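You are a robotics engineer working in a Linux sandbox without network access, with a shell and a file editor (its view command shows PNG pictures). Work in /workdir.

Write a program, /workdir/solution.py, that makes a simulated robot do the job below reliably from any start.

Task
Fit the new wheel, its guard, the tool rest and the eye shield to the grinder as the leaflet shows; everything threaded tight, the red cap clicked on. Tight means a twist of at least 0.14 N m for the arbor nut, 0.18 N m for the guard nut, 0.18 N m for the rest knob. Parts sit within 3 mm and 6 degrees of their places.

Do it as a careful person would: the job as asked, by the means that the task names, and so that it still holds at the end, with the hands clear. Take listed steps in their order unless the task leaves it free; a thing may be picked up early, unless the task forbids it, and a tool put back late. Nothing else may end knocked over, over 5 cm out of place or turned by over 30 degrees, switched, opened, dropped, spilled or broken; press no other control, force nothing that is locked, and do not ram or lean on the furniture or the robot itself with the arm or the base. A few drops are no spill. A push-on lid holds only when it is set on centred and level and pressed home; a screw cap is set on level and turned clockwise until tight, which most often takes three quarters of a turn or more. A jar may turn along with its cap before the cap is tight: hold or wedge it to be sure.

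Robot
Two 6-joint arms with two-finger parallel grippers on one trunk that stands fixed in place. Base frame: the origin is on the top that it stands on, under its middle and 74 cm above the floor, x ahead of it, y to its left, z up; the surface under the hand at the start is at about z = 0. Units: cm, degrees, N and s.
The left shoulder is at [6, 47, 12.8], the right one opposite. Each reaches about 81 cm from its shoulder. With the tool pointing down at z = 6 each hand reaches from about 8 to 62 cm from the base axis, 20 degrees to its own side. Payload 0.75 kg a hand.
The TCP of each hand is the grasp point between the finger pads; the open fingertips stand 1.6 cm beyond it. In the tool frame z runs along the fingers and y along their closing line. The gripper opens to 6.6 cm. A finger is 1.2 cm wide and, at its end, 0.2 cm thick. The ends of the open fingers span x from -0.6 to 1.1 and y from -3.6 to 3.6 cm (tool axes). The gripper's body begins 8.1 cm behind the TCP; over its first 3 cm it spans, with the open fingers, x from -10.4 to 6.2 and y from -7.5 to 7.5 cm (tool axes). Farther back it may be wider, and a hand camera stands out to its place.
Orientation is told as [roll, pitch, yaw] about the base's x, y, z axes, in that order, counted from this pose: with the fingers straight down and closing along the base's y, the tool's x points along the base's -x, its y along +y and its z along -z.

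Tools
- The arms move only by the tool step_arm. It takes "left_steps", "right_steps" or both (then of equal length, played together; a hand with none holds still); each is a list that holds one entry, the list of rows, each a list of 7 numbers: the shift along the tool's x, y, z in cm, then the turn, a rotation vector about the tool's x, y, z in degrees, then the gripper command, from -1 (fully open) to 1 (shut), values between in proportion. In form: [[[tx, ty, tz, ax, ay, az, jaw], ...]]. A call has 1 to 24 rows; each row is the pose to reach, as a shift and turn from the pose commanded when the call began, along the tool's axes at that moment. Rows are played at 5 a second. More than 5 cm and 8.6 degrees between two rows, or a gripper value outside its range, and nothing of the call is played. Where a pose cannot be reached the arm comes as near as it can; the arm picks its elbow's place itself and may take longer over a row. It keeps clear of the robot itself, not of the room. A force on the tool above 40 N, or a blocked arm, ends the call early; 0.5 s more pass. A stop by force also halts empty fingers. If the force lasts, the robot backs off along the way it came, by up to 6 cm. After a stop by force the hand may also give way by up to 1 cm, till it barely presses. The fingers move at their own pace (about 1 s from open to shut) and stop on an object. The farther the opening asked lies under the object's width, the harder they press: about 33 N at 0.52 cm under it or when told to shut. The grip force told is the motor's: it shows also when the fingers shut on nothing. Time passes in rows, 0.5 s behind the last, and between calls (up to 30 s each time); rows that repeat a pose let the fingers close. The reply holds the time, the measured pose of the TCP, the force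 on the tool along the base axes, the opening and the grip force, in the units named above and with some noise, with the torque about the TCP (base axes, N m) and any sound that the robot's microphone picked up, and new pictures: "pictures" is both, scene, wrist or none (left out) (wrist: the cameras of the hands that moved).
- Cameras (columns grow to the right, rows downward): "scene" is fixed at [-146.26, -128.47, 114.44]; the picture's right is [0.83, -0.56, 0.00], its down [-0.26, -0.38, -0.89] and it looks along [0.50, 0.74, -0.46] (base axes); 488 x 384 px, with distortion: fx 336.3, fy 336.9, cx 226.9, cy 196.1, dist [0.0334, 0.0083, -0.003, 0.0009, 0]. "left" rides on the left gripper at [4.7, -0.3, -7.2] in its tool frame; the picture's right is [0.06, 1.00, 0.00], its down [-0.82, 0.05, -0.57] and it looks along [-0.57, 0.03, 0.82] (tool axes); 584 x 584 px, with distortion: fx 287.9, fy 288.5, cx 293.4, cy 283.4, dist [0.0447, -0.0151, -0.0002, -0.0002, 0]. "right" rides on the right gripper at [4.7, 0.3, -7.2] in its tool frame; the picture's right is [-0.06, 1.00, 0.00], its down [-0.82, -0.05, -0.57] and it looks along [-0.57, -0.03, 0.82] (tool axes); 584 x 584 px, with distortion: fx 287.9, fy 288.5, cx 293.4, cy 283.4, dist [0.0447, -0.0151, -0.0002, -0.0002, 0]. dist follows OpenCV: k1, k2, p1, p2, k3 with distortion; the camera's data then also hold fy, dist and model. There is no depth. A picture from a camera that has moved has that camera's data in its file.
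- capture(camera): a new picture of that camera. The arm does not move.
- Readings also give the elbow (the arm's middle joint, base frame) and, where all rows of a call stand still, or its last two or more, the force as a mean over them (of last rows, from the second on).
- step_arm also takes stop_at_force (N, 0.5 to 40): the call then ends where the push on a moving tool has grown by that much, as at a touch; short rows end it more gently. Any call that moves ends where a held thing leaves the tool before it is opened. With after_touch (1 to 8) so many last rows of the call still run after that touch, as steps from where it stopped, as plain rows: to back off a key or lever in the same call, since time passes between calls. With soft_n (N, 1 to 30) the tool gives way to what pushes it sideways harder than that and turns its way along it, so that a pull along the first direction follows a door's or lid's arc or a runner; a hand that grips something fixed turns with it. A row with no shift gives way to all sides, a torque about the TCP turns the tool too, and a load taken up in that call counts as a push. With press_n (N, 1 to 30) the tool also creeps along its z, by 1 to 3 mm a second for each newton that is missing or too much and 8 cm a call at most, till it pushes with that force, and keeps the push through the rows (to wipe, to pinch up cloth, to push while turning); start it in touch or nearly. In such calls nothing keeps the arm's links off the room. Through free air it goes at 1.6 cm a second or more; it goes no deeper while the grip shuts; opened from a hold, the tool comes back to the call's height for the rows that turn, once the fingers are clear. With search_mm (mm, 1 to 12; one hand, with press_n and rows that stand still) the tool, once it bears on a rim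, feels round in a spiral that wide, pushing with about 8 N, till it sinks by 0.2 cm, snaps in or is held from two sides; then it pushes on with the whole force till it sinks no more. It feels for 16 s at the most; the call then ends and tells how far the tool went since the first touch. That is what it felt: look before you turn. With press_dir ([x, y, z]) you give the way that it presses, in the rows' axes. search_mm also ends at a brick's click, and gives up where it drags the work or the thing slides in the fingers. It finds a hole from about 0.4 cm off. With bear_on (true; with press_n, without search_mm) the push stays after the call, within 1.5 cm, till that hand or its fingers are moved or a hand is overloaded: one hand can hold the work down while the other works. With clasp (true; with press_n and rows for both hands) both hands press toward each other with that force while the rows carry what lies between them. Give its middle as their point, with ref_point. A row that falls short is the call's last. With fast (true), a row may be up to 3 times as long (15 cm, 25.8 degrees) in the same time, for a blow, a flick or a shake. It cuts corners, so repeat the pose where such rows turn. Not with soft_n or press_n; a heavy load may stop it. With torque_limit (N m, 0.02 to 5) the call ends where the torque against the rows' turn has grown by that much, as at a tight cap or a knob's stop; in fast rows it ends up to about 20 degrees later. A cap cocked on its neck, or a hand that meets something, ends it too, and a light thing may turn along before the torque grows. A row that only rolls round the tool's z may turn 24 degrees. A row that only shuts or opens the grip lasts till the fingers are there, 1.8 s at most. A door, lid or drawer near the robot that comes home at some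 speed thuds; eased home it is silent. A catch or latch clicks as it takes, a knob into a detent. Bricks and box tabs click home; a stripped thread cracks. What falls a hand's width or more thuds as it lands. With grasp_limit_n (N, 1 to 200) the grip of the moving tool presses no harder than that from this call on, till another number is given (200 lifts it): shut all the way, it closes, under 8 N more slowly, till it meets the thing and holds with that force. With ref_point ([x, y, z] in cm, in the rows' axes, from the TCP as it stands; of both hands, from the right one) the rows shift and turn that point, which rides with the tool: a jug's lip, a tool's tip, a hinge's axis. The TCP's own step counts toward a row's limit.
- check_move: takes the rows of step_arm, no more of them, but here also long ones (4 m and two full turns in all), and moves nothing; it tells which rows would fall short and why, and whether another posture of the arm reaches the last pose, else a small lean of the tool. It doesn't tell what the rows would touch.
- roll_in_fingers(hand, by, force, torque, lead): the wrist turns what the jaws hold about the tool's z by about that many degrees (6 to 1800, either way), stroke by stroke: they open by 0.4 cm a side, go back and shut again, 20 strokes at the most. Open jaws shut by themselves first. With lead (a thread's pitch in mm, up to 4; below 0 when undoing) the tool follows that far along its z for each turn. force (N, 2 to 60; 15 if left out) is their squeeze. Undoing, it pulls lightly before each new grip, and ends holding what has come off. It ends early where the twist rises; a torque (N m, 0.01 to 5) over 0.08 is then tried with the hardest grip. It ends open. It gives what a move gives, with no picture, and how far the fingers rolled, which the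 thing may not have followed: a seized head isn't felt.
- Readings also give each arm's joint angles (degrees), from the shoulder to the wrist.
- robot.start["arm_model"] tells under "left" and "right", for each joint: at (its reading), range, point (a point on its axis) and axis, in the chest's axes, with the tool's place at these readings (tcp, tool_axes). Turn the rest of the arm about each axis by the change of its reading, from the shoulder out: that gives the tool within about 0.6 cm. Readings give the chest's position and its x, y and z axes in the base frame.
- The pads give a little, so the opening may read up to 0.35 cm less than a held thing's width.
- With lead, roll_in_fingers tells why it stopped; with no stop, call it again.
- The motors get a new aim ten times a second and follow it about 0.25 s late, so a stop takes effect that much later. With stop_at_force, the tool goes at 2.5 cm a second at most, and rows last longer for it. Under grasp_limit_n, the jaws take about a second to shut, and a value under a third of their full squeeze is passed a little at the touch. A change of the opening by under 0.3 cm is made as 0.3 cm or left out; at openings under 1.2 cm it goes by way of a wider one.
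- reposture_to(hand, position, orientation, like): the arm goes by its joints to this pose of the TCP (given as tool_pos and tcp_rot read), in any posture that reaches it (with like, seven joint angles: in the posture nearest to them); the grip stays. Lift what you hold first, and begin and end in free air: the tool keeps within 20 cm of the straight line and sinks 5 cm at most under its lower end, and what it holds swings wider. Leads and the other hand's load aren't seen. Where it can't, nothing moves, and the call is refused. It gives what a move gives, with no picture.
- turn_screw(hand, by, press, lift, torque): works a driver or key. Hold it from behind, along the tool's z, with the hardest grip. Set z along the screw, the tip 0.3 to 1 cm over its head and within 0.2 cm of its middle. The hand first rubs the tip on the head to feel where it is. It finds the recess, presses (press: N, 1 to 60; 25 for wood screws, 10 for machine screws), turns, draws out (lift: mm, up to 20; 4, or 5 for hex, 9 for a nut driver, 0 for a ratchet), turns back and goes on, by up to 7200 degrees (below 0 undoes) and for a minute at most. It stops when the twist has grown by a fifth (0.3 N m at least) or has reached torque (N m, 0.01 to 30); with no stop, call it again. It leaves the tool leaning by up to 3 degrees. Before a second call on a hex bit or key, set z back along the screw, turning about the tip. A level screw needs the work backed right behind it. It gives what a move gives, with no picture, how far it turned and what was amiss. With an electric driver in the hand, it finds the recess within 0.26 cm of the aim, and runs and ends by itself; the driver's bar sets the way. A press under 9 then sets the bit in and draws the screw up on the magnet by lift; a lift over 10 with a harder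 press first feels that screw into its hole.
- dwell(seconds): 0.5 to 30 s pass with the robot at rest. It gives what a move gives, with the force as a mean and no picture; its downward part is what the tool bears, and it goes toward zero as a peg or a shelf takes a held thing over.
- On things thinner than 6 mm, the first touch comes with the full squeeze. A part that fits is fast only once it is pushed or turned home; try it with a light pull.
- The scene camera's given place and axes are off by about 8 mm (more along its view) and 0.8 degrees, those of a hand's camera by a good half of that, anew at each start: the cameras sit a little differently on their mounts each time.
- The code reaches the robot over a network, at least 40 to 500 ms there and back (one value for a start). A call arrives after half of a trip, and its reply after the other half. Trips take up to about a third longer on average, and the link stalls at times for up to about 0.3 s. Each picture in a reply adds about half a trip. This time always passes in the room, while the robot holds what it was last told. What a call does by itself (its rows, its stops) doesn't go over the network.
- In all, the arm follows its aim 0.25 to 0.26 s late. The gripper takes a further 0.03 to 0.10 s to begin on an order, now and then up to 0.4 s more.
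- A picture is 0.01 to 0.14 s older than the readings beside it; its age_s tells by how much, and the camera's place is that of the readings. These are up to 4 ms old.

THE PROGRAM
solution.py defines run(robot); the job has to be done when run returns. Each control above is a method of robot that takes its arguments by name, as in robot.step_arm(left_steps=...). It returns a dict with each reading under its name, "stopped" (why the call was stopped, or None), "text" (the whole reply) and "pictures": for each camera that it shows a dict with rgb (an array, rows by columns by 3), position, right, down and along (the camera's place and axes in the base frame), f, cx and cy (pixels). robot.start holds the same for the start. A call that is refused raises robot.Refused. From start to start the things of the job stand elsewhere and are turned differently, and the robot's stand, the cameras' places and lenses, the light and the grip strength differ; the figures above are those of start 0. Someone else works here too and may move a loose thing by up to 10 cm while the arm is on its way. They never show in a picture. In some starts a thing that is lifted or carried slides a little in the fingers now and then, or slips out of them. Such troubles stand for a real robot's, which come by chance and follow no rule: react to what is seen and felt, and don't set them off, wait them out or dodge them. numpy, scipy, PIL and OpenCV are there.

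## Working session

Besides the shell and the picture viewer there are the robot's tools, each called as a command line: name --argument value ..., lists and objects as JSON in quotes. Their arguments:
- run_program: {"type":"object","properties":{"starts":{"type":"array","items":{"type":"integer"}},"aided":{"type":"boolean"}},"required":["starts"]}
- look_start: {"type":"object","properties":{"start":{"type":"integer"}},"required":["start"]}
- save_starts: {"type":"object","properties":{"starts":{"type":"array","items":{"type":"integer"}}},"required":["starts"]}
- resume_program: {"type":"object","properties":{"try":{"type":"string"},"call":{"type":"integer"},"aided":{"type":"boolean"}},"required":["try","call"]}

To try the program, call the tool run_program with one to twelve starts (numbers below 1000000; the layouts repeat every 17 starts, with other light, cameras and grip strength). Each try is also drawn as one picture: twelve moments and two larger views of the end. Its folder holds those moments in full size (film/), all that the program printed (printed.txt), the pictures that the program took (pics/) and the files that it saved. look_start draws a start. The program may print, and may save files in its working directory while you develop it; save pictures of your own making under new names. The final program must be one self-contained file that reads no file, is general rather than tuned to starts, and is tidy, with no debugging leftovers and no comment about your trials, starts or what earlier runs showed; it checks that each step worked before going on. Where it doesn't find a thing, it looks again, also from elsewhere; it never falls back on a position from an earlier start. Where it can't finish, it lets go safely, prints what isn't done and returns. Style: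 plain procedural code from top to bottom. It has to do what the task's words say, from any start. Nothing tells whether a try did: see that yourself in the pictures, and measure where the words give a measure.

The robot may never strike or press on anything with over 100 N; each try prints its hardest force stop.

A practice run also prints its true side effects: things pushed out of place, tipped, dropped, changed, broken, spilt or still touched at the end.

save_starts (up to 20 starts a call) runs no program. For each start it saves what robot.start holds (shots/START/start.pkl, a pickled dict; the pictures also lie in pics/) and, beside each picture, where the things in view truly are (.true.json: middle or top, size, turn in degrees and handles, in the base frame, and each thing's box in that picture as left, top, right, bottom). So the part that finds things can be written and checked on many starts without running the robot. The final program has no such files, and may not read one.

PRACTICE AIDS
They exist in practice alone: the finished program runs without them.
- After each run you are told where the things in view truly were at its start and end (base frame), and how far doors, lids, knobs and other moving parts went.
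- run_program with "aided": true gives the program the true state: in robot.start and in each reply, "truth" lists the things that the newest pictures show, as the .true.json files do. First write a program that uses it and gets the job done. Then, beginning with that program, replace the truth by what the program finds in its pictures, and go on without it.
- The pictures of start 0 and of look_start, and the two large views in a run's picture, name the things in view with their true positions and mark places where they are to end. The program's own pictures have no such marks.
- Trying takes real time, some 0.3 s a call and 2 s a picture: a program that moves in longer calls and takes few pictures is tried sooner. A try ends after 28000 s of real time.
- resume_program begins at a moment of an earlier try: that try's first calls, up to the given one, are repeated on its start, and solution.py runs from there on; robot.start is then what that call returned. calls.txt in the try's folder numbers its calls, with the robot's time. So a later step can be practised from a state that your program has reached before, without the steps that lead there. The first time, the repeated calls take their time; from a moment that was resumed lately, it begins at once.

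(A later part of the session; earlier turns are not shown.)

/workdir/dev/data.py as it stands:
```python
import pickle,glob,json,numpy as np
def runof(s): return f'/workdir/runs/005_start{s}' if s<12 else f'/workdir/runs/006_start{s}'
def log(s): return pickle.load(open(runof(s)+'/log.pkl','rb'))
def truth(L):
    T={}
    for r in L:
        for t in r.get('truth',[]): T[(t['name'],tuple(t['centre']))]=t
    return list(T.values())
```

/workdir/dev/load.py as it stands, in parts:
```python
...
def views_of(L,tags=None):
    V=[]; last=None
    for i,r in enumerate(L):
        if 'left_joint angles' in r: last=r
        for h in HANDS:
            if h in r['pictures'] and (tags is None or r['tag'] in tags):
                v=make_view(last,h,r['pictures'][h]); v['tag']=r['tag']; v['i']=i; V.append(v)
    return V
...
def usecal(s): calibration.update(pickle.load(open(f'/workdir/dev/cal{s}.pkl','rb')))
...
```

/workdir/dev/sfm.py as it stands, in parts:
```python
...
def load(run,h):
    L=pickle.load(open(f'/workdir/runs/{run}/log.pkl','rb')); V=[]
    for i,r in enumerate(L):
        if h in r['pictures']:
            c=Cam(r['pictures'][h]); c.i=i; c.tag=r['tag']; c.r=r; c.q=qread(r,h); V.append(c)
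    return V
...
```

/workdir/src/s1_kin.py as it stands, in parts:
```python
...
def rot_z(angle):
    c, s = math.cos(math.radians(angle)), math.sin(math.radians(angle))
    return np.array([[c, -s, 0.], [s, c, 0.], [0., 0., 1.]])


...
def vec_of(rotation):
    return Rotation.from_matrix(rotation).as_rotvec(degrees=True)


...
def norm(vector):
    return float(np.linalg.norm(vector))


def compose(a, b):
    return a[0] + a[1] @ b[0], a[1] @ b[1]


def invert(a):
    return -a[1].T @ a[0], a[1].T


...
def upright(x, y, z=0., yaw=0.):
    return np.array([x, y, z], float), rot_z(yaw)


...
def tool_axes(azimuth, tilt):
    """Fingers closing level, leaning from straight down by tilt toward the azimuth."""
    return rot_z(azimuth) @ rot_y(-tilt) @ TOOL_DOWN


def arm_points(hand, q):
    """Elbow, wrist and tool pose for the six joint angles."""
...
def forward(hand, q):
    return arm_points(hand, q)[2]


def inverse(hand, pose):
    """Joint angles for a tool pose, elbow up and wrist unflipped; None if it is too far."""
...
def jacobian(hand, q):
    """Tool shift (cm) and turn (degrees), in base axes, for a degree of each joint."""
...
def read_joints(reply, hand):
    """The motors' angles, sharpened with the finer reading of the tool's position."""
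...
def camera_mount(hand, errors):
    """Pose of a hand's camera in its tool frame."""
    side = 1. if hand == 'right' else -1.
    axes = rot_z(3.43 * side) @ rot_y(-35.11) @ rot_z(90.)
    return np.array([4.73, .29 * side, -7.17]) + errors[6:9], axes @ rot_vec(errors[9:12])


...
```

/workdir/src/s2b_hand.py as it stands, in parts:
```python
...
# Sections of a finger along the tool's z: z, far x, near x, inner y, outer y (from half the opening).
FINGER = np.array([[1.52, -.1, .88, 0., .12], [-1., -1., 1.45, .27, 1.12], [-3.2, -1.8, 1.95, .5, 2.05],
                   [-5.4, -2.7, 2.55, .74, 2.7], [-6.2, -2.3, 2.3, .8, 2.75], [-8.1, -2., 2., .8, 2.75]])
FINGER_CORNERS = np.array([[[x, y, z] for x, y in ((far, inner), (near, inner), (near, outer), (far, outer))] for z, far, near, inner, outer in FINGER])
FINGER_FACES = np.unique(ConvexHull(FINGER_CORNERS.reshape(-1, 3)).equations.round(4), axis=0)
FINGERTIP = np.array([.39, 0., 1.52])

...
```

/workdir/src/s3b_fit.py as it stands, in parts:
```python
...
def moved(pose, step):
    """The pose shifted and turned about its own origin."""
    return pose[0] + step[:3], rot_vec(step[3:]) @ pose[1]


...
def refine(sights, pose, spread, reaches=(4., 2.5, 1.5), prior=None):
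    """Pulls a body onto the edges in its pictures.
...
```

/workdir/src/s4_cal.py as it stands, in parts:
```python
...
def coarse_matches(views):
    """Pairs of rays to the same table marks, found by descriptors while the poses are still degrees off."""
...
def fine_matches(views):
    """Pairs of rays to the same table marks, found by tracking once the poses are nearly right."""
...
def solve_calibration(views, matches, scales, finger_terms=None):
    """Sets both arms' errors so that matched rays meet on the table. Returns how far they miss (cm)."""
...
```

View /tmp/m.png

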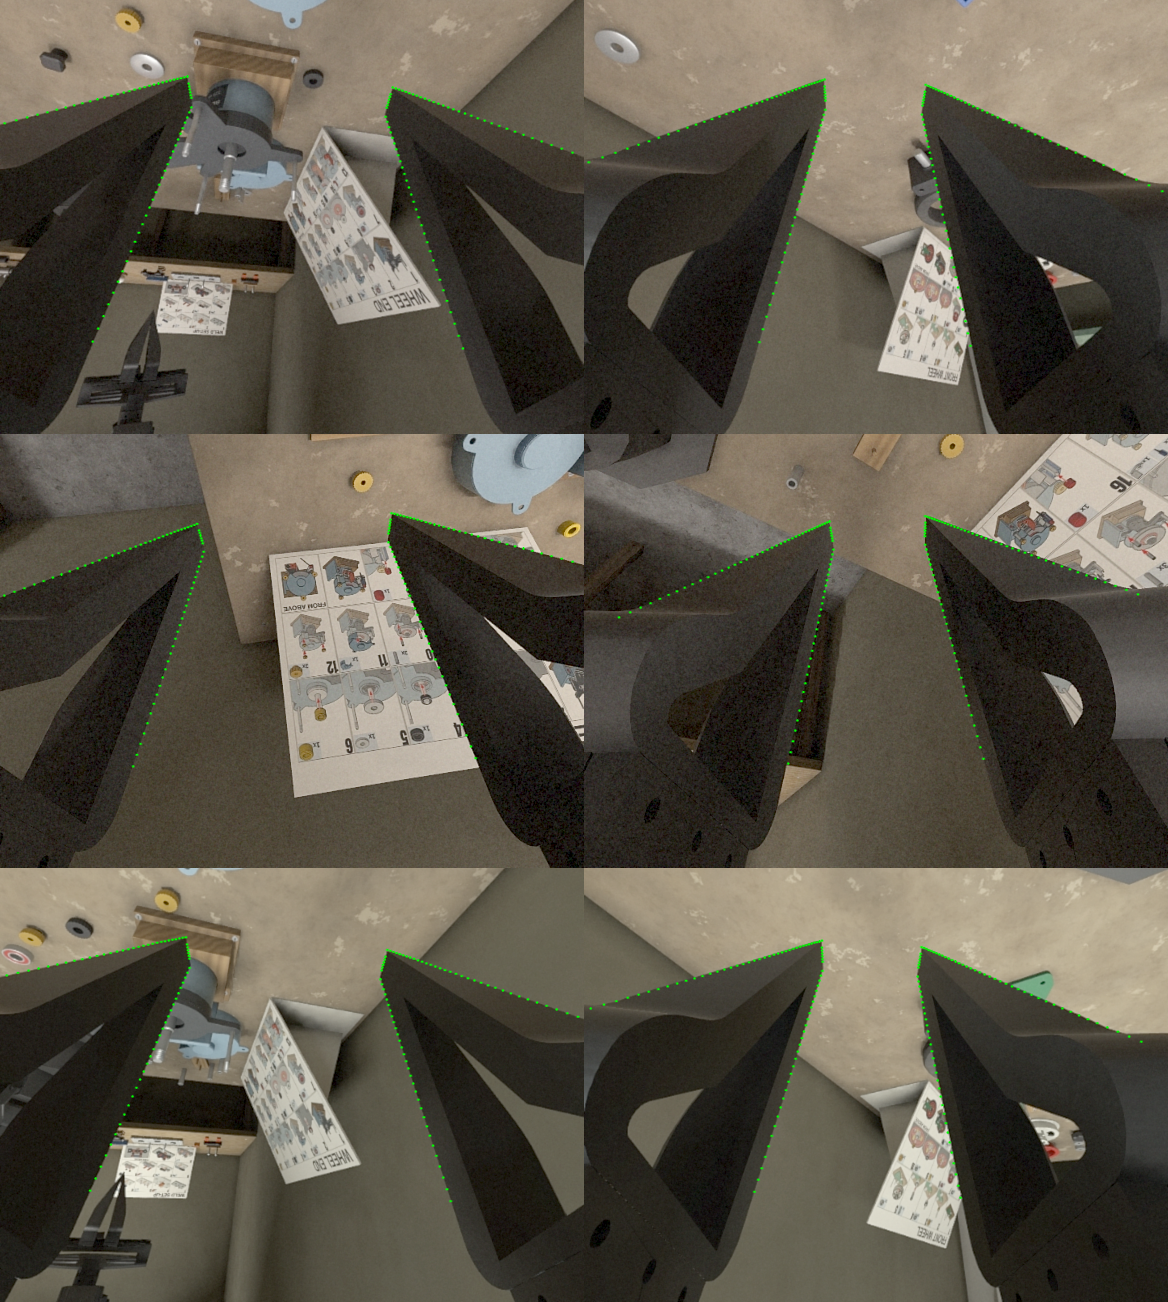

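```bash
cd /workdir && python - <<'E'
import re
p='/workdir/src/s2b_hand.py'; s=open(p).read()
a=s.index('FINGER = np'); b=s.index('FINGER_CORNERS')
s=s[:a]+'''FINGER = np.array([[1.56, -.14, .9, 0., .02], [.5, -.52, 1.14, .1, .41], [-.6, -.91, 1.36, .21, .89], [-1.8, -1.33, 1.6, .33, 1.42],
                   [-3., -1.75, 1.84, .44, 1.95], [-4.2, -2.18, 2.16, .56, 2.31], [-5.4, -2.6, 2.55, .68, 2.7], [-8.1, -2., 2., .8, 2.75]])
'''+s[b:]
s=s.replace('FINGERTIP = np.array([.39, 0., 1.52])','FINGERTIP = np.array([.38, 0., 1.56])')
open(p,'w').write(s)
E
cat >> src/s4_cal.py <<'E'


def finger_outline(opening):
    """Points and tangents, in the tool frame, of the fingers' edges that stand out against the table."""
    corners = FINGER_CORNERS[:6] + (0, opening / 2, 0)
    lines = [(a, b, 8) for a, b in zip(corners[:, 2] - (0, .02, 0), corners[1:, 2] - (0, .02, 0))]
    lines[0] = (corners[0, 2] - (0, .07, 0),) + lines[0][1:]
    if opening > 3:
        lines += [(corners[0, 0], corners[5, 0], 30), (corners[0, 0] + (.2, 0, 0), corners[0, 1] - (.2, 0, 0), 6)]
    points = np.vstack([np.linspace(a, b, 2 * count + 1)[1::2] for a, b, count in lines])
    tangents = np.vstack([np.tile((b - a) / norm(b - a), (count, 1)) for a, b, count in lines])
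    return np.vstack([points, points * (1, -1, 1)]), np.vstack([tangents, tangents * (1, -1, 1)])


def mount_from_fingers(hand, views):
    """The camera's errors on its mount as the outline of the fingers tells them, and how sure that is."""
    nominal, mount = camera_mount(hand, np.zeros(12)), camera_mount(hand, calibration[hand])

    def errors(fingers):
        position, axes = compose(invert(fingers), mount)
        return np.r_[position - nominal[0], vec_of(nominal[1].T @ axes)]

    sights = [(dict(view, pose=mount), *finger_outline(view['opening'])) for view in views if view['hand'] == hand]
    fingers, _, covariance = refine(sights, upright(0, 0), [.15, .15, .15, .5, .5, .5], (12, 7, 4, 2.5, 1.5))
    slope = np.stack([(errors(moved(fingers, 1e-3 * unit)) - errors(fingers)) / 1e-3 for unit in np.eye(6)], 1)
    return errors(fingers), np.linalg.inv(slope @ (covariance + np.diag([.012, .012, .012, .04, .04, .04]) ** 2) @ slope.T)


def calibrate(views):
    """Finds the arms' and cameras' errors from the survey. Returns whether the result is sound."""
    matches = coarse_matches(views)
    if len(matches) < 10:
        return False
    solve_calibration(views, matches, (10., 3., 1., .5, .3))
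    fingers = {hand: mount_from_fingers(hand, views) for hand in HANDS}
    matches = fine_matches(views)
    return len(matches) >= 10 and np.median(solve_calibration(views, matches, (.3, .2, .15, .15), fingers)) < .2
E
cat > /tmp/b.py <<'E'
exec(open('/workdir/dev/load.py').read())
for s in map(int,sys.argv[1:]):
    usecal(s); old=dict(calibration)
    for h in HANDS: calibration[h]=np.zeros(12)
    L=loadlog(s); V=views_of(L,['survey']); t=time.time()
    print(s,calibrate(V),round(time.time()-t,1),*[calibration[h]-old[h] for h in HANDS],flush=True)
    pickle.dump(dict(calibration),open(f'/workdir/dev/cal{s}.pkl','wb'))
E
export OMP_NUM_THREADS=1 OPENBLAS_NUM_THREADS=1; python /tmp/b.py 0 1 2 3 4 5 6 7 8 > /tmp/o1 & python /tmp/b.py 9 10 11 12 13 14 15 16 >/tmp/o2; wait; cut -c1-190 /tmp/o1 /tmp/o2 | awk 'NR%3==1'
cat > /tmp/a.py <<'E'
exec(open('/workdir/dev/load.py').read())
def grav(h,q):
    e,w,(p,R)=arm_points(h,q); J=jacobian(h,q); ax=J[3:].T; org=[SHOULDER[h],SHOULDER[h],e,w,w,w]
    ms=[(1,(SHOULDER[h]+e)/2+(e-SHOULDER[h])*.2,.8),(2,e+(w-e)*.5,.62),(4,w+R[:,2]*4,.26),(5,w+R[:,2]*11-R[:,0]*1,.6)]
    return np.array([sum(np.cross(c-org[k],[0,0,-9.8*m])@ax[k]/100 for j,c,m in ms if j>=k) for k in range(6)])
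for s in (0,5,12):
  L=loadlog(s)
  for h in ('right',):
    A=[]
    for r in L[1:]:
        if r['tag']!='survey': continue
        q=read_joints(r,h); J=jacobian(h,q); tau=J[:3].T@r[h+'_wrist_force']*57.3/100+J[3:].T@r[h+'_ft_torque']
        A.append((inverse(h,r['cmd'][h])-q,tau,grav(h,q)))
        if s==0: print(*A[-1])
    A=np.array(A)
    for j in range(6):
        X=np.c_[A[:,1,j],A[:,2,j],np.ones(len(A))]; c=np.linalg.lstsq(X,A[:,0,j],rcond=None)[0]; print(s,h,j,c,(X@c-A[:,0,j]).std().round(3),'tau max',np.abs(A[:,1,j]).max().round(2))
E
python /tmp/a.py
```

```text
0 True 13.6 [ 0.03 -0.03 -0.02 -0.02  0.03  0.01  0.07 -0.04  0.06 -0.09  0.03  0.02] [-0.02  0.02  0.06  0.02 -0.06  0.6   0.03  0.01 -0.04 -0.05  0.29 -0.54]
3 True 13.3 [-0.02  0.01  0.03  0.01 -0.03  0.11 -0.05  0.01 -0.04  0.06  0.06 -0.11] [ 0.02 -0.01  0.08 -0.01 -0.07  0.37 -0.04 -0.08 -0.05  0.05  0.25 -0.27]
6 True 14.4 [ 0.03 -0.04  0.09 -0.01 -0.06  0.36  0.04 -0.05 -0.   -0.07  0.22 -0.27] [ 0.03 -0.04  0.09 -0.02 -0.07 -0.23  0.   -0.06 -0.03  0.   -0.06  0.26]
9 True 13.6 [ 0.02 -0.01  0.03 -0.01 -0.03  0.16 -0.01 -0.05 -0.02  0.01  0.12 -0.1 ] [ 0.02 -0.01  0.11 -0.01 -0.09 -0.17  0.02 -0.04 -0.04 -0.03 -0.04  0.18]
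12 True 13.8 [-0.01 -0.01  0.11  0.   -0.1   0.15 -0.04 -0.03 -0.07  0.05  0.11 -0.11] [ 0.04 -0.04  0.04 -0.02 -0.01  0.13 -0.09 -0.13 -0.03  0.14  0.19 -0.  ]
15 True 13.8 [-0.    0.    0.    0.   -0.    0.18 -0.02 -0.02 -0.01  0.03  0.11 -0.15] [ 0.   -0.02  0.09 -0.   -0.07 -0.29 -0.03  0.02 -0.04  0.03 -0.16  0.24]
[ 0.36 -0.81  0.3  -0.18 -0.55  0.13] [-0.06 -0.08 -1.8   0.09 -0.94  0.06] [ 0.    2.69  3.49 -0.15  0.1   0.  ]
[ 0.69  0.78 -0.66 -0.7   0.28  0.77] [-0.2   0.36  1.81  0.08  0.69 -0.03] [0.   2.62 3.4  0.18 0.02 0.  ]
[ 0.62 -0.79 -0.68 -0.5   0.13  0.17] [ 0.16  0.79  0.51  0.07 -0.49  0.01] [ 0.    2.48  3.38 -0.01  0.04  0.  ]
[ 0.76 -0.1  -0.05 -0.95 -0.4   0.73] [ 0.05 -0.38 -0.58  0.1   0.17  0.  ] [ 0.    2.52  3.38 -0.01 -0.01  0.  ]
[ 0.97  0.43 -1.43 -0.75  0.18  0.7 ] [ 0.17  0.48  2.06  0.05  1.43 -0.02] [ 0.    4.76  3.49 -0.    0.11  0.  ]
[ 0.75  0.32 -0.39 -0.63  0.34  0.4 ] [-0.07  0.57  1.79 -0.08  0.9  -0.  ] [ 0.    5.06  3.41 -0.    0.06  0.  ]
[ 0.42  0.61 -0.39 -0.01 -0.26 -0.02] [-0.23  0.25  1.1  -0.28  0.94  0.03] [ 0.    5.81  3.58 -0.25  0.19  0.  ]
[ 0.11 -1.45  0.45 -0.09 -0.34  0.15] [ 0.05  0.37 -1.02  0.07 -1.06  0.01] [ 0.    5.61  3.65  0.02  0.23 -0.  ]
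[ 0.32 -1.04  0.07 -0.37  0.26  0.52] [ 0.05 -0.   -1.93 -0.11 -1.62 -0.03] [ 0.    4.87  3.47  0.16  0.07 -0.  ]
[ 0.1  -0.99 -0.08  0.4   0.   -0.18] [-0.24 -0.03 -1.99 -0.19 -1.24  0.02] [ 0.    4.37  3.52  0.01  0.11 -0.  ]
[-0.52 -0.78  0.4   0.42  0.08 -0.35] [ 0.02  0.35 -1.23  0.05 -1.19  0.02] [ 0.    2.82  3.41  0.06  0.01 -0.  ]
[-0.18 -0.68  0.3   0.25  0.01 -0.26] [-0.07  0.25 -1.09 -0.03 -0.92  0.03] [ 0.    2.31  3.42 -0.11  0.03  0.  ]
0 right 0 [0.62 0.   0.39] 0.406 tau max 0.24
0 right 1 [ 0.39  0.03 -0.58] 0.703 tau max 0.79
0 right 2 [-0.29  0.34 -1.42] 0.306 tau max 2.06
0 right 3 [-1.31 -0.62 -0.29] 0.402 tau max 0.28
0 right 4 [ 0.06 -1.47  0.11] 0.257 tau max 1.62
0 right 5 [-12.48 416.84   0.22] 0.126 tau max 0.06
5 right 0 [0.26 0.   0.49] 0.455 tau max 0.29
5 right 1 [ 0.28 -0.03 -0.22] 0.618 tau max 0.89
5 right 2 [-0.17  0.92 -3.41] 0.212 tau max 2.61
5 right 3 [-1.48 -0.24 -0.51] 0.41 tau max 0.21
5 right 4 [-0.13 -3.01  0.22] 0.274 tau max 1.91
5 right 5 [ -7.22 572.8   -0.01] 0.304 tau max 0.05
12 right 0 [0.22 0.   0.3 ] 0.379 tau max 0.52
12 right 1 [ 0.33  0.06 -0.79] 0.73 tau max 1.01
12 right 2 [-0.13 -0.38  1.24] 0.274 tau max 2.32
12 right 3 [-1.29 -0.62 -0.34] 0.442 tau max 0.32
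12 right 4 [-0.04 -2.57  0.09] 0.156 tau max 1.68
12 right 5 [  0.36 264.54   0.1 ] 0.303 tau max 0.06
```

```bash
cd /workdir && cat > dev/x2.py <<'E'


import pickle,time
np.set_printoptions(precision=2,suppress=True,linewidth=200)
S={'last':None,'jaw':{'left':-1.,'right':-1.},'log':[],'cmd':{}}
OUT=open('out.txt','w')
def say(*a): print(*a,file=OUT,flush=True)
def keep(r,tag=None):
    S['last']={**(S['last'] or {}),**r}; r['cmd']=dict(S['cmd']); r['tag']=tag; r['jaw']=dict(S['jaw']); S['log'].append(r); return r
def qn(h): return read_joints(S['last'],h)
def begin(robot):
    keep(robot.start); S['robot']=robot
    for h in HANDS: S['cmd'][h]=(forward(h,qn(h))[0],TOOL_DOWN)
def send(h,poses,tag=None,**kw):
    p0,Ra=S['cmd'][h]
    rows=[[*map(float,Ra.T@(p-p0)),*map(float,vec_of(Ra.T@R)),float(S['jaw'][h])] for p,R in poses]
    r=S['robot'].step_arm(**{h+'_steps':[rows]},**kw); S['cmd'][h]=poses[-1]
    return keep(r,tag)
def odd(r): return {k:r[k] for k in r if not k.startswith(('left_','right_','chest')) and 'joints allow' not in k and k not in('text','truth','pictures','cmd','tag','jaw')}
def movej(h,q,hold=1,tag=None,**kw):
    q0=inverse(h,S['cmd'][h]); q=np.array(q,float); n=1
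    while True:
        ps=[forward(h,q0+(q-q0)*i/n) for i in range(n+1)]
        if max(max(norm(a[0]-b[0])/4.0,norm(vec_of(a[1].T@b[1]))/8) for a,b in zip(ps,ps[1:]))<=1: break
        n+=1
    ps=ps[1:]+[ps[-1]]*hold
    while len(ps)>24: send(h,ps[:20]); ps=ps[20:]
    return send(h,ps,tag,**kw)
def line(h,p,n,hold=0,tag=None,**kw):
    p0,R=S['cmd'][h]; return send(h,[(p0+(np.array(p)-p0)*min(i+1,n)/n,R) for i in range(n+hold)],tag,**kw)
def save(): pickle.dump(S['log'],open('log.pkl','wb'))
E
cat > dev/e1.py <<'E'
def rep(h,n,r):
    say(n,'cmd',S['cmd'][h][0],'at',forward(h,qn(h))[0],'lag',inverse(h,S['cmd'][h])-qn(h),'F',r[h+'_wrist_force'],odd(r))
def centre(h):
    q=inverse(h,S['cmd'][h]); out=[]
    for s in(1,-1):
        movej(h,q+3*s); movej(h,q); out.append(q-qn(h))
    say('  lag centre',(out[0]+out[1])/2,'half',(out[1]-out[0])/2,'in cm',jacobian(h,q)[:3]@(out[0]+out[1])/2)
def run(robot):
    begin(robot); h='right'
    centre(h)
    q=inverse(h,(np.array([38,-4,30.]),tool_axes(53,32))); movej(h,q); centre(h)
    seq=np.r_[np.arange(0,1.5,.15),np.arange(1.5,-1.5,-.15),np.arange(-1.5,1.51,.15)]
    for d in seq: r=send(h,[forward(h,q+d)],'tri'); say('tri %.2f'%d,qn(h)-q,r['time'])
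    for i in range(6): r=keep(robot.dwell(seconds=2)); say('dwell',qn(h)-q,r['time'])
    for d in(3,0):  r=movej(h,q+d,hold=0); say('jump',d,qn(h)-q,r['time'])
    for i in range(6): r=keep(robot.dwell(seconds=.5)); say('dwell',qn(h)-q,r['time'])
    r=keep(robot.reposture_to(hand=h,position=[28,-22,34],orientation=[0,0,0])); S['cmd'][h]=(np.array([28,-22,34.]),TOOL_DOWN); rep(h,'reposture',r); centre(h)
    h='left'; S['jaw'][h]=1.
    T=[t for t in robot.start['truth']]
    best=max(((x,y) for x in range(30,52,2) for y in range(40,58,2)),key=lambda c:min([norm(np.array(c)-t['centre'][:2])-max(t['size'])/2 for t in T]+[20]))
    movej(h,inverse(h,(np.array([*best,8.]),TOOL_DOWN))); centre(h)
    def back(n):
        r=line(h,S['cmd'][h][0],1); rep(h,' still',r); r=line(h,S['cmd'][h][0]+[0,0,5],3,1); rep(h,' up',r); centre(h)
        r=keep(robot.reposture_to(hand=h,position=[*map(float,best),6.],orientation=[0,0,0])); S['cmd'][h]=(np.array([*best,6.]),TOOL_DOWN); rep(h,' reposture',r); centre(h)
    r=line(h,[*best,-1],18,stop_at_force=6); rep(h,'stop6',r); say(r['text']); S['cmd'][h]=forward(h,qn(h)); back(1)
    r=line(h,[*best,2.5],6); r=line(h,[*best,2.5],10,press_n=6); rep(h,'press',r); say(r['text']); S['cmd'][h]=forward(h,qn(h)); back(1)
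    r=line(h,[*best,2.5],6)
    for z in (2,1.5,1,.5,0,-.5,-1): r=line(h,[*best,z],1); rep(h,'down',r)
    r=line(h,[*best,10],4)
    save()
E
cat > dev/build.sh <<'E'
#!/bin/sh
# usage: build.sh [extra files...]  -> solution.py
cd /workdir; cat src/s*.py "$@" > solution.py; python -m py_compile solution.py
E
chmod +x dev/build.sh; dev/build.sh dev/x2.py dev/e1.py
```

```text
(no output)
```

run_program --starts '[0,5]' --aided true

```text
start 0: the program ran to its end; ended at 178 s after 118 calls; force stops 1, the hardest at 49 N; side effects: none; picture: runs/007_start0/film.png
truly, at the start (base frame, cm): guard back middle [43.6, 15.4, 0.7], turned -164.0 degrees; shaft collar middle [40.6, 32.4, 0.5], turned -14.0 degrees; wheel flange middle [62.2, 29.7, 0.4], turned -133.0 degrees; wheel flange middle [26.5, -2.1, 0.4], turned -116.0 degrees; wheel bush middle [29.3, -15.0, 0.8], turned 111.0 degrees; new grinding wheel middle [25.9, 23.5, 3.8], turned -127.0 degrees; guard sleeve middle [14.5, -16.2, 2.3], turned -147.0 degrees; guard sleeve middle [41.0, -34.6, 2.3], turned 60.0 degrees; guard sleeve middle [19.5, -25.2, 2.3], turned -26.0 degrees; guard hood middle [45.0, -22.1, 3.1], turned -91.0 degrees; tool rest middle [22.8, -15.1, 2.6], turned -92.0 degrees; spark guard middle [42.5, -40.0, 2.1], turned 72.0 degrees; eye shield middle [26.7, 44.2, 2.4], turned 16.0 degrees; arbor nut middle [49.9, 1.3, 0.6], turned -168.0 degrees; guard nut middle [27.8, -22.1, 0.8], turned 156.0 degrees; guard nut middle [26.2, 5.5, 0.8], turned -110.0 degrees
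truly, at the end (base frame, cm): guard back middle [43.6, 15.4, 0.7], turned -164.0 degrees; shaft collar middle [40.6, 32.4, 0.5], turned -14.0 degrees; wheel flange middle [62.2, 29.7, 0.4], turned -133.0 degrees; wheel flange middle [26.5, -2.1, 0.4], turned -116.0 degrees; wheel bush middle [29.3, -15.0, 0.8], turned 111.0 degrees; new grinding wheel middle [25.9, 23.5, 3.8], turned -127.0 degrees; guard sleeve middle [14.5, -16.2, 2.3], turned -147.0 degrees; guard sleeve middle [41.0, -34.6, 2.3], turned 60.0 degrees; guard sleeve middle [19.5, -25.2, 2.3], turned -26.0 degrees; guard hood middle [45.0, -22.1, 3.1], turned -91.0 degrees; tool rest middle [22.8, -15.1, 2.6], turned -92.0 degrees; spark guard middle [42.5, -40.0, 2.1], turned 72.0 degrees; eye shield middle [26.7, 44.2, 2.4], turned 16.0 degrees; arbor nut middle [49.9, 1.3, 0.6], turned -168.0 degrees; guard nut middle [27.8, -22.1, 0.8], turned 156.0 degrees; guard nut middle [26.2, 5.5, 0.8], turned -110.0 degrees

start 5: the program ran to its end; ended at 160 s after 118 calls; force stops 2, the hardest at 51 N; side effects: none; picture: runs/007_start5/film.png
truly, at the start (base frame, cm): guard back middle [47.5, 24.5, 0.7], turned -5.0 degrees; shaft collar middle [47.3, 11.6, 0.5], turned 35.0 degrees; wheel flange middle [25.0, 19.9, 0.4], turned 146.0 degrees; wheel flange middle [33.4, 17.9, 0.4], turned -3.0 degrees; wheel bush middle [26.6, 5.8, 0.8], turned -100.0 degrees; new grinding wheel middle [45.2, 42.5, 3.8], turned -86.0 degrees; guard sleeve middle [27.1, -21.1, 2.3], turned -5.0 degrees; guard sleeve middle [25.6, -38.5, 2.3], turned -131.0 degrees; guard sleeve middle [24.3, -24.2, 2.3], turned 106.0 degrees; guard hood middle [38.2, -16.6, 3.1], turned -97.0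 degrees; tool rest middle [12.9, -27.1, 2.6], turned -62.0 degrees; spark guard middle [19.7, -18.2, 2.1], turned 142.0 degrees; eye shield middle [23.2, 39.9, 2.4], turned -56.0 degrees; arbor nut middle [24.0, -6.2, 0.6], turned 67.0 degrees; guard nut middle [39.7, 12.0, 0.8], turned -47.0 degrees; guard nut middle [16.9, -5.4, 0.8], turned -137.0 degrees
truly, at the end (base frame, cm): guard back middle [47.5, 24.5, 0.7], turned -5.0 degrees; shaft collar middle [47.3, 11.6, 0.5], turned 35.0 degrees; wheel flange middle [25.0, 19.9, 0.4], turned 146.0 degrees; wheel flange middle [33.4, 17.9, 0.4], turned -3.0 degrees; wheel bush middle [26.6, 5.8, 0.8], turned -100.0 degrees; new grinding wheel middle [45.2, 42.5, 3.8], turned -86.0 degrees; guard sleeve middle [27.1, -21.1, 2.3], turned -5.0 degrees; guard sleeve middle [25.6, -38.5, 2.3], turned -131.0 degrees; guard sleeve middle [24.3, -24.2, 2.3], turned 106.0 degrees; guard hood middle [38.2, -16.6, 3.1], turned -97.0 degrees; tool rest middle [12.9, -27.1, 2.6], turned -62.0 degrees; spark guard middle [19.7, -18.2, 2.1], turned 142.0 degrees; eye shield middle [23.2, 39.9, 2.4], turned -56.0 degrees; arbor nut middle [24.0, -6.2, 0.6], turned 67.0 degrees; guard nut middle [39.7, 12.0, 0.8], turned -47.0 degrees; guard nut middle [16.9, -5.4, 0.8], turned -137.0 degrees
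```

```bash
cd /workdir && cut -c1-420 runs/007_start0/out.txt | grep -v "^left_\|^right_\|^chest"; grep -A200 "^dwell" runs/007_start5/out.txt | grep -v "^left_\|^right_\|^chest" | cut -c1-260
```

```text
  lag centre [-0.05 -0.23  0.04 -0.04 -0.36  0.04] half [0.17 0.85 0.33 0.06 0.18 0.25] in cm [ 0.06 -0.    0.11]
  lag centre [-0.15 -0.81  0.21  0.16 -0.61  0.12] half [-0.02  1.08  0.28  0.29  0.29  0.09] in cm [ 0.02 -0.13  0.73]
tri 0.00 [ 0.18 -0.26 -0.43 -0.44  0.33 -0.21] 16.2
tri 0.15 [ 0.29 -0.21 -0.05 -0.26  0.29  0.06] 17.4
tri 0.30 [ 0.31  0.04  0.04 -0.03  0.36  0.17] 18.5
tri 0.45 [0.53 0.11 0.37 0.03 0.59 0.48] 19.7
tri 0.60 [0.59 0.44 0.38 0.16 0.9  0.68] 20.9
tri 0.75 [0.66 0.74 0.39 0.62 1.2  0.66] 22.1
tri 0.90 [0.92 0.79 0.86 0.66 1.09 0.86] 23.2
tri 1.05 [0.95 0.92 1.02 0.95 1.65 0.97] 24.4
tri 1.20 [1.25 0.99 0.91 0.93 1.55 1.26] 25.6
tri 1.35 [1.28 1.03 1.07 1.46 1.69 1.08] 26.8
tri 1.50 [1.53 1.11 1.21 1.34 1.74 1.27] 28.0
tri 1.35 [1.57 1.13 1.29 1.34 1.71 1.28] 29.2
tri 1.20 [1.42 1.11 1.28 1.33 1.8  1.18] 30.4
tri 1.05 [1.34 1.14 1.28 1.13 1.59 1.07] 31.5
tri 0.90 [1.21 1.13 1.15 0.98 1.38 0.88] 32.8
tri 0.75 [0.96 1.13 0.9  0.84 1.33 0.67] 34.0
tri 0.60 [0.8  1.11 0.81 0.76 1.33 0.46] 35.1
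tri 0.45 [0.56 1.11 0.65 0.63 0.98 0.27] 36.3
tri 0.30 [0.43 1.12 0.4  0.52 0.92 0.08] 37.5
tri 0.15 [ 0.28  1.09  0.16  0.37  0.9  -0.12] 38.6
tri 0.00 [ 0.14  1.07  0.07 -0.09  0.91 -0.04] 40.0
tri -0.15 [ 0.01  1.02 -0.04 -0.23  0.48 -0.13] 41.1
tri -0.30 [-0.05  1.   -0.22 -0.35  0.32 -0.23] 42.3
tri -0.45 [-0.23  0.98 -0.72 -0.35  0.31 -0.51] 43.5
tri -0.60 [-0.51  0.91 -0.75 -0.46 -0.02 -0.75] 44.7
tri -0.75 [-0.69  0.91 -0.74 -0.45 -0.21 -0.94] 45.9
tri -0.90 [-0.84  0.82 -0.91 -0.47 -0.27 -1.12] 47.0
tri -1.05 [-1.01  0.79 -1.45 -0.55 -0.11 -1.32] 48.4
tri -1.20 [-1.03  0.74 -1.42 -0.65 -0.2  -1.34] 49.5
tri -1.35 [-1.17  0.7  -1.45 -1.05 -0.42 -1.62] 50.7
tri -1.50 [-1.32  0.59 -1.83 -1.35 -0.49 -1.62] 52.2
tri -1.35 [-1.33  0.42 -1.65 -1.35 -0.82 -1.62] 53.3
tri -1.20 [-1.33  0.41 -1.63 -1.35 -0.7  -1.62] 54.5
tri -1.05 [-1.25  0.42 -1.33 -1.05 -0.7  -1.42] 55.6
tri -0.90 [-0.92  0.38 -1.01 -1.06 -0.67 -1.03] 57.0
tri -0.75 [-0.82  0.38 -1.02 -0.85 -0.19 -0.84] 58.2
tri -0.60 [-0.49  0.38 -1.04 -0.89 -0.1  -0.54] 59.3
tri -0.45 [-0.46  0.34 -0.93 -0.67  0.13 -0.53] 60.5
tri -0.30 [-0.3   0.4  -0.43 -0.66  0.1  -0.33] 61.7
tri -0.15 [-0.22  0.37 -0.25 -0.05  0.5  -0.44] 63.1
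tri -0.00 [-0.12  0.36 -0.24 -0.05  0.61 -0.44] 64.3
tri 0.15 [-0.03  0.41 -0.01  0.04  0.62 -0.23] 65.5
tri 0.30 [ 0.12  0.39  0.18  0.17  0.52 -0.04] 66.8
tri 0.45 [0.37 0.42 0.2  0.24 0.62 0.35] 67.9
tri 0.60 [0.53 0.55 0.3  0.33 1.1  0.57] 69.1
tri 0.75 [0.6  0.58 0.66 0.85 1.12 0.65] 70.4
tri 0.90 [0.96 0.62 1.07 0.65 1.09 0.97] 71.7
tri 1.05 [0.97 0.69 1.05 0.95 1.19 0.97] 72.9
tri 1.20 [1.3  0.97 1.03 0.86 1.48 1.18] 74.1
tri 1.35 [1.33 1.03 1.08 1.14 1.7  1.17] 75.3
tri 1.50 [1.4  1.05 1.35 1.26 1.72 1.37] 76.5
dwell [1.45 1.11 1.49 1.32 1.71 1.36] 79.4
dwell [1.44 1.19 1.49 1.32 1.74 1.36] 82.4
dwell [1.45 1.19 1.57 1.34 1.81 1.36] 85.4
dwell [1.46 1.25 1.59 1.35 1.79 1.36] 88.3
dwell [1.48 1.27 1.64 1.35 1.78 1.36] 91.3
dwell [1.48 1.31 1.65 1.36 1.79 1.36] 94.2
jump 3 [3.05 2.72 2.58 2.53 3.11 2.88] 95.4
jump 0 [-0.    1.91  0.69  0.34  0.52 -0.23] 96.8
dwell [-0.08  1.84  0.6   0.33  0.41 -0.34] 98.2
dwell [-0.1   1.77  0.53  0.33  0.39 -0.35] 99.7
dwell [-0.09  1.73  0.49  0.34  0.41 -0.34] 101.1
dwell [-0.12  1.69  0.47  0.33  0.32 -0.35] 102.6
dwell [-0.12  1.67  0.4   0.33  0.35 -0.33] 104.0
dwell [-0.14  1.6   0.4   0.32  0.33 -0.33] 105.5
reposture cmd [ 28. -22.  34.] at [ 28.53 -21.34  32.91] lag [-0.02 -2.06  0.25 -0.09  0.18  0.25] F [3.4, 5.3, 3.6] {'stopped': None, 'time': 107.4}
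  lag centre [-0.06 -1.15 -0.06  0.1  -0.27  0.14] half [0.21 0.88 0.25 0.01 0.17 0.2 ] in cm [-0.21 -0.24  0.7 ]
  lag centre [ 0.2  -1.13  0.3  -0.22 -0.42 -0.08] half [0.1  0.96 0.57 0.25 0.22 0.05] in cm [0.06 0.09 0.69]
stop6 cmd [48. 54. -1.] at [48.08 53.87  1.63] lag [ 0.18  2.81  1.27  0.01 -3.95 -0.13] F [-3.4, 0.1, 5.9] {'stopped': "stopped in row 16 (left hand): the force on the tool changed by as much as was asked; the commanded pose now lies on the row's line, as far along as the tool got", 'time': 127.2, 'stopped in row 16 (left hand)': "the force on the tool changed by as much as was asked; the commanded pose now lies on 
time: 127.2
left joints allow a turn about the tool's z of: [160.0, -180.0]
stopped in row 16 (left hand): the force on the tool changed by as much as was asked; the commanded pose now lies on the row's line, as far along as the tool got
 still cmd [48.08 53.87  1.63] at [48.09 53.87  1.64] lag [-0.    0.02 -0.    0.    0.01 -0.  ] F [-1.4, -0.2, 3.4] {'stopped': None, 'time': 128.3}
 up cmd [48.08 53.87  6.63] at [47.7  53.79  5.4 ] lag [ 0.02 -1.31 -0.56  0.02  0.27  0.  ] F [0.2, -1.2, -4.3] {'stopped': None, 'time': 130.1}
  lag centre [-0.02 -0.39  0.03  0.09 -0.12 -0.15] half [0.2  1.12 0.37 0.09 0.29 0.15] in cm [0.06 0.03 0.28]
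 reposture cmd [48. 54.  6.] at [47.94 53.85  5.99] lag [ 0.23  0.11 -0.2  -0.11  0.06  0.07] F [1.3, -0.2, 3.2] {'stopped': None, 'time': 137.6}
  lag centre [ 0.03 -1.26 -0.19  0.12 -0.2  -0.03] half [ 0.26  1.21  0.51 -0.    0.15  0.19] in cm [0.31 0.11 1.02]
press cmd [48.  54.   2.5] at [47.97 53.93  1.6 ] lag [ 0.05 -0.98 -0.38  0.1   1.09 -0.13] F [0.9, -1.0, 3.8] {'stopped': None, 'time': 149.2}
time: 149.2
left joints allow a turn about the tool's z of: [160.0, -180.0]
 still cmd [47.97 53.93  1.6 ] at [47.95 53.93  1.61] lag [-0.    0.    0.02 -0.   -0.1   0.  ] F [-0.3, -1.2, 1.6] {'stopped': None, 'time': 150.4}
 up cmd [47.97 53.93  6.6 ] at [47.28 53.83  5.14] lag [-0.04 -1.57 -0.66  0.04 -0.35 -0.02] F [-1.6, -0.7, -4.6] {'stopped': None, 'time': 152.3}
  lag centre [-0.15 -0.8  -0.08 -0.23 -0.39 -0.06] half [0.15 0.88 0.54 0.16 0.52 0.26] in cm [ 0.3  -0.14  0.63]
 reposture cmd [48. 54.  6.] at [47.96 53.94  5.94] lag [ 0.05 -0.13  0.06  0.03 -0.19  0.08] F [0.7, 0.8, 2.5] {'stopped': None, 'time': 159.6}
  lag centre [ 0.22 -1.58  0.13 -0.24 -0.15  0.33] half [0.16 1.04 0.41 0.06 0.3  0.06] in cm [0.14 0.12 1.11]
down cmd [48. 54.  2.] at [48.04 54.    1.93] lag [ 0.05 -0.36  0.45 -0.11 -0.49  0.08] F [1.4, 0.8, 3.4] {'stopped': None, 'time': 169.4}
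down cmd [48.  54.   1.5] at [47.98 54.    1.59] lag [ 0.03 -0.11  0.39 -0.1  -0.68  0.07] F [0.1, -0.3, 9.3] {'stopped': None, 'time': 170.5}
down cmd [48. 54.  1.] at [47.99 54.    1.56] lag [ 0.04  0.44  0.55 -0.11 -1.28  0.07] F [-1.9, -0.6, 20.1] {'stopped': None, 'time': 171.7}
down cmd [48.  54.   0.5] at [47.98 54.    1.55] lag [ 0.04  1.13  0.49 -0.1  -1.64  0.07] F [-6.2, -0.9, 26.1] {'stopped': None, 'time': 172.9}
down cmd [48. 54.  0.] at [47.97 54.    1.53] lag [ 0.04  1.76  0.52 -0.1  -2.11  0.07] F [-11.3, -1.5, 34.9] {'stopped': None, 'time': 174.1}
down cmd [48.  54.  -0.5] at [47.97 53.98  1.62] lag [ 0.06  2.55  0.55 -0.1  -2.68  0.08] F [1.0, -0.8, 6.1] {'stopped': 'stopped in row 1 (left hand): the force on the tool passed its limit at 49 N (the readings are from after the stop); the commanded pose is now the measured one', 'time': 175.4, 'stops so far': '1, the hardest at 49 N', 'stopped in row 1 (left hand)': 'the force on the tool passed its limit at 49 
down cmd [48. 54. -1.] at [47.96 53.98  1.6 ] lag [ 0.06  3.12  0.67 -0.1  -3.32  0.08] F [-1.8, -0.9, 14.3] {'stopped': None, 'time': 176.5, 'stops so far': '1, the hardest at 49 N'}
dwell [1.41 1.39 0.89 1.35 2.24 1.47] 68.7
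dwell [1.44 1.47 0.9  1.33 2.24 1.48] 71.4
dwell [1.45 1.48 0.97 1.33 2.22 1.48] 74.2
dwell [1.45 1.54 0.97 1.34 2.28 1.48] 77.0
dwell [1.45 1.59 0.96 1.36 2.28 1.48] 79.9
dwell [1.45 1.61 0.97 1.36 2.3  1.48] 82.7
jump 3 [2.92 2.6  2.36 2.62 3.39 2.85] 83.7
jump 0 [-0.01  1.69  0.38  0.34  1.02 -0.25] 84.9
dwell [-0.08  1.66  0.08  0.33  1.02 -0.34] 86.2
dwell [-0.06  1.61  0.07  0.34  0.99 -0.34] 87.5
dwell [-0.08  1.59 -0.03  0.33  1.   -0.34] 88.8
dwell [-0.11  1.54 -0.03  0.35  0.99 -0.33] 90.0
dwell [-0.11  1.53 -0.05  0.35  0.97 -0.33] 91.3
dwell [-0.11  1.49 -0.09  0.35  0.94 -0.33] 92.7
reposture cmd [ 28. -22.  34.] at [ 28.49 -21.38  33.  ] lag [-0.13 -1.85  0.18  0.11  0.28  0.34] F [4.5, 6.5, 5.0] {'stopped': None, 'time': 94.5}
  lag centre [-0.21 -1.03 -0.12 -0.07 -0.14 -0.12] half [-0.01  0.81  0.4   0.1   0.29  0.05] in cm [-0.1  -0.33  0.66]
  lag centre [-0.68 -0.23 -0.02  0.57 -0.63 -0.87] half [0.29 0.69 0.49 0.15 0.26 0.25] in cm [ 0.28 -0.04  0.11]
stop6 cmd [30. 56. -1.] at [30.16 56.    1.54] lag [-0.27  4.46  1.56  0.72 -5.7  -0.63] F [-1.0, -1.5, 5.9] {'stopped': "stopped in row 17 (left hand): the force on the tool changed by as much as was asked; the commanded pose now lies on the row's line, as fa
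time: 114.1
left joints allow a turn about the tool's z of: [150.0, -190.0]
stopped in row 17 (left hand): the force on the tool changed by as much as was asked; the commanded pose now lies on the row's line, as far along as the tool got
 still cmd [30.16 56.    1.54] at [30.16 56.    1.55] lag [ 0.    0.    0.04  0.   -0.07  0.  ] F [-1.1, -1.6, 2.3] {'stopped': None, 'time': 115.1}
 up cmd [30.16 56.    6.54] at [29.81 55.9   5.77] lag [-0.06 -1.2  -0.55  0.01  0.38 -0.07] F [-1.3, -0.5, -5.4] {'stopped': None, 'time': 116.7}
  lag centre [-0.01 -0.24  0.06  0.1   0.02 -0.03] half [0.25 0.63 0.51 0.1  0.27 0.06] in cm [-0.03  0.01  0.08]
 reposture cmd [30. 56.  6.] at [30.1  55.95  6.15] lag [-0.03  0.01  0.34  0.33 -0.42 -0.34] F [1.1, 0.5, 3.9] {'stopped': None, 'time': 123.4}
  lag centre [ 0.04 -0.66 -0.21  0.02 -0.17  0.05] half [0.14 0.74 0.42 0.2  0.43 0.1 ] in cm [0.25 0.12 0.39]
press cmd [30.  56.   2.5] at [29.99 55.99  1.53] lag [-0.1  -1.51 -0.79  0.21  2.39 -0.22] F [-1.5, -0.2, 9.2] {'stopped': None, 'time': 133.9}
time: 133.9
left joints allow a turn about the tool's z of: [150.0, -190.0]
 still cmd [29.99 55.99  1.53] at [29.99 55.99  1.54] lag [-0.    0.01  0.    0.   -0.01  0.  ] F [1.1, 0.3, 7.2] {'stopped': None, 'time': 134.9}
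 up cmd [29.99 55.99  6.53] at [29.38 55.72  5.7 ] lag [ 0.14 -1.1  -0.82 -0.08 -0.01  0.14] F [-1.2, 0.7, -5.8] {'stopped': None, 'time': 136.5}
  lag centre [ 0.45 -0.23 -0.31 -0.36 -0.61  0.63] half [ 0.02  0.92  0.29  0.09  0.3  -0.01] in cm [0.37 0.25 0.24]
 reposture cmd [30. 56.  6.] at [30.03 55.98  6.16] lag [ 0.06  0.07  0.3  -0.   -0.52  0.06] F [0.1, 0.0, 4.8] {'stopped': None, 'time': 143.2}
  lag centre [-0.41 -0.38 -0.3   0.17 -0.33 -0.48] half [ 0.06  0.99  0.35  0.15  0.19 -0.06] in cm [ 0.38 -0.    0.3 ]
down cmd [30. 56.  2.] at [30.   56.08  2.17] lag [-0.23  0.18  0.23  0.12 -0.5  -0.24] F [2.3, 1.8, 3.9] {'stopped': None, 'time': 151.8}
down cmd [30.  56.   1.5] at [30.06 56.1   1.72] lag [-0.22  0.2   0.36  0.12 -0.6  -0.24] F [1.8, 1.1, 3.5] {'stopped': None, 'time': 152.7}
down cmd [30. 56.  1.] at [30.08 56.08  1.51] lag [-0.15  0.74  0.5   0.09 -1.17 -0.14] F [-5.9, -1.0, 26.8] {'stopped': None, 'time': 153.7}
down cmd [30.  56.   0.5] at [30.07 56.2   1.55] lag [-0.23  1.78  0.72 -0.26 -2.17 -0.02] F [0.2, -0.4, 1.7] {'stopped': 'stopped in row 1 (left hand): the force on the tool passed its limit at 51 N (the readings are from after the stop); the commanded pose i
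down cmd [30. 56.  0.] at [30.09 56.18  1.53] lag [-0.15  2.65  0.99 -0.27 -3.27  0.08] F [-5.3, -0.1, 13.9] {'stopped': None, 'time': 156.0, 'stops so far': '1, the hardest at 51 N'}
down cmd [30.  56.  -0.5] at [30.07 56.19  1.54] lag [-0.15  3.64  1.17 -0.37 -4.34  0.17] F [-2.3, -2.2, 8.3] {'stopped': 'stopped in row 1 (left hand): the force on the tool passed its limit at 43 N (the readings are from after the stop); the commanded pose 
down cmd [30. 56. -1.] at [30.08 56.19  1.53] lag [-0.14  4.57  1.4  -0.39 -5.45  0.15] F [-6.4, -2.4, 17.0] {'stopped': None, 'time': 158.4, 'stops so far': '2, the hardest at 51 N'}
```

```bash
cd /workdir
cat > dev/e1.py <<'E'
def run(robot):
    begin(robot); h='right'
    P=np.array([38,-4,30.]); R=tool_axes(53,32); A=rot_z(53)
    def start():
        movej(h,inverse(h,(P+[0,0,3],R))); line(h,P,4,1); return forward(h,qn(h))[0]
    for n in (1,3):
        start(); o=[]
        for k in range(1,17): line(h,P-[0,0,.15*k],n); o.append((forward(h,qn(h))[0]-S['cmd'][h][0])@A)
        say('descent rows',n); say(np.array(o).T)
    start(); o=[]
    for k in range(1,7): line(h,P-[0,0,.5*k],3); o.append((forward(h,qn(h))[0]-S['cmd'][h][0])@A)
    say('descent .5'); say(np.array(o).T)
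    for j in (0,2,3,4):
        start(); q=inverse(h,S['cmd'][h]); q0=qn(h); o=[]
        for d in np.r_[np.arange(0,.8,.06),np.arange(.78,-.3,-.06)]: send(h,[forward(h,q+d*np.eye(6)[j])]); o.append([d,*(qn(h)-q0)])
        say('joint',j,'lag0',q-q0); say((np.array(o).T*100).round().astype(int))
    save()
E
dev/build.sh dev/x2.py dev/e1.py
```

```text
(no output)
```

run_program --starts '[0]'

```text
start 0: the program ran to its end; ended at 233 s after 184 calls; force stops 0; side effects: none; picture: runs/008_start0/film.png
truly, at the start (base frame, cm): guard back middle [43.6, 15.4, 0.7], turned -164.0 degrees; shaft collar middle [40.6, 32.4, 0.5], turned -14.0 degrees; wheel flange middle [62.2, 29.7, 0.4], turned -133.0 degrees; wheel flange middle [26.5, -2.1, 0.4], turned -116.0 degrees; wheel bush middle [29.3, -15.0, 0.8], turned 111.0 degrees; new grinding wheel middle [25.9, 23.5, 3.8], turned -127.0 degrees; guard sleeve middle [14.5, -16.2, 2.3], turned -147.0 degrees; guard sleeve middle [41.0, -34.6, 2.3], turned 60.0 degrees; guard sleeve middle [19.5, -25.2, 2.3], turned -26.0 degrees; guard hood middle [45.0, -22.1, 3.1], turned -91.0 degrees; tool rest middle [22.8, -15.1, 2.6], turned -92.0 degrees; spark guard middle [42.5, -40.0, 2.1], turned 72.0 degrees; eye shield middle [26.7, 44.2, 2.4], turned 16.0 degrees; arbor nut middle [49.9, 1.3, 0.6], turned -168.0 degrees; guard nut middle [27.8, -22.1, 0.8], turned 156.0 degrees; guard nut middle [26.2, 5.5, 0.8], turned -110.0 degrees
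truly, at the end (base frame, cm): guard back middle [43.6, 15.4, 0.7], turned -164.0 degrees; shaft collar middle [40.6, 32.4, 0.5], turned -14.0 degrees; wheel flange middle [62.2, 29.7, 0.4], turned -133.0 degrees; wheel flange middle [26.5, -2.1, 0.4], turned -116.0 degrees; new grinding wheel middle [25.9, 23.5, 3.8], turned -127.0 degrees; guard hood middle [45.0, -22.1, 3.1], turned -91.0 degrees; tool rest middle [22.8, -15.1, 2.6], turned -92.0 degrees; spark guard middle [42.5, -40.0, 2.1], turned 72.0 degrees; eye shield middle [26.7, 44.2, 2.4], turned 16.0 degrees; arbor nut middle [49.9, 1.3, 0.6], turned -168.0 degrees; swivel head middle [40.0, 69.5, 3.3], turned -90.0 degrees; wheel block middle [25.9, 23.5, 1.5], turned -127.0 degrees; wheel end leaflet middle [64.0, -30.6, 13.3], turned -90.0 degrees; peg board middle [36.8, -39.5, 1.4], turned -90.0 degrees
```

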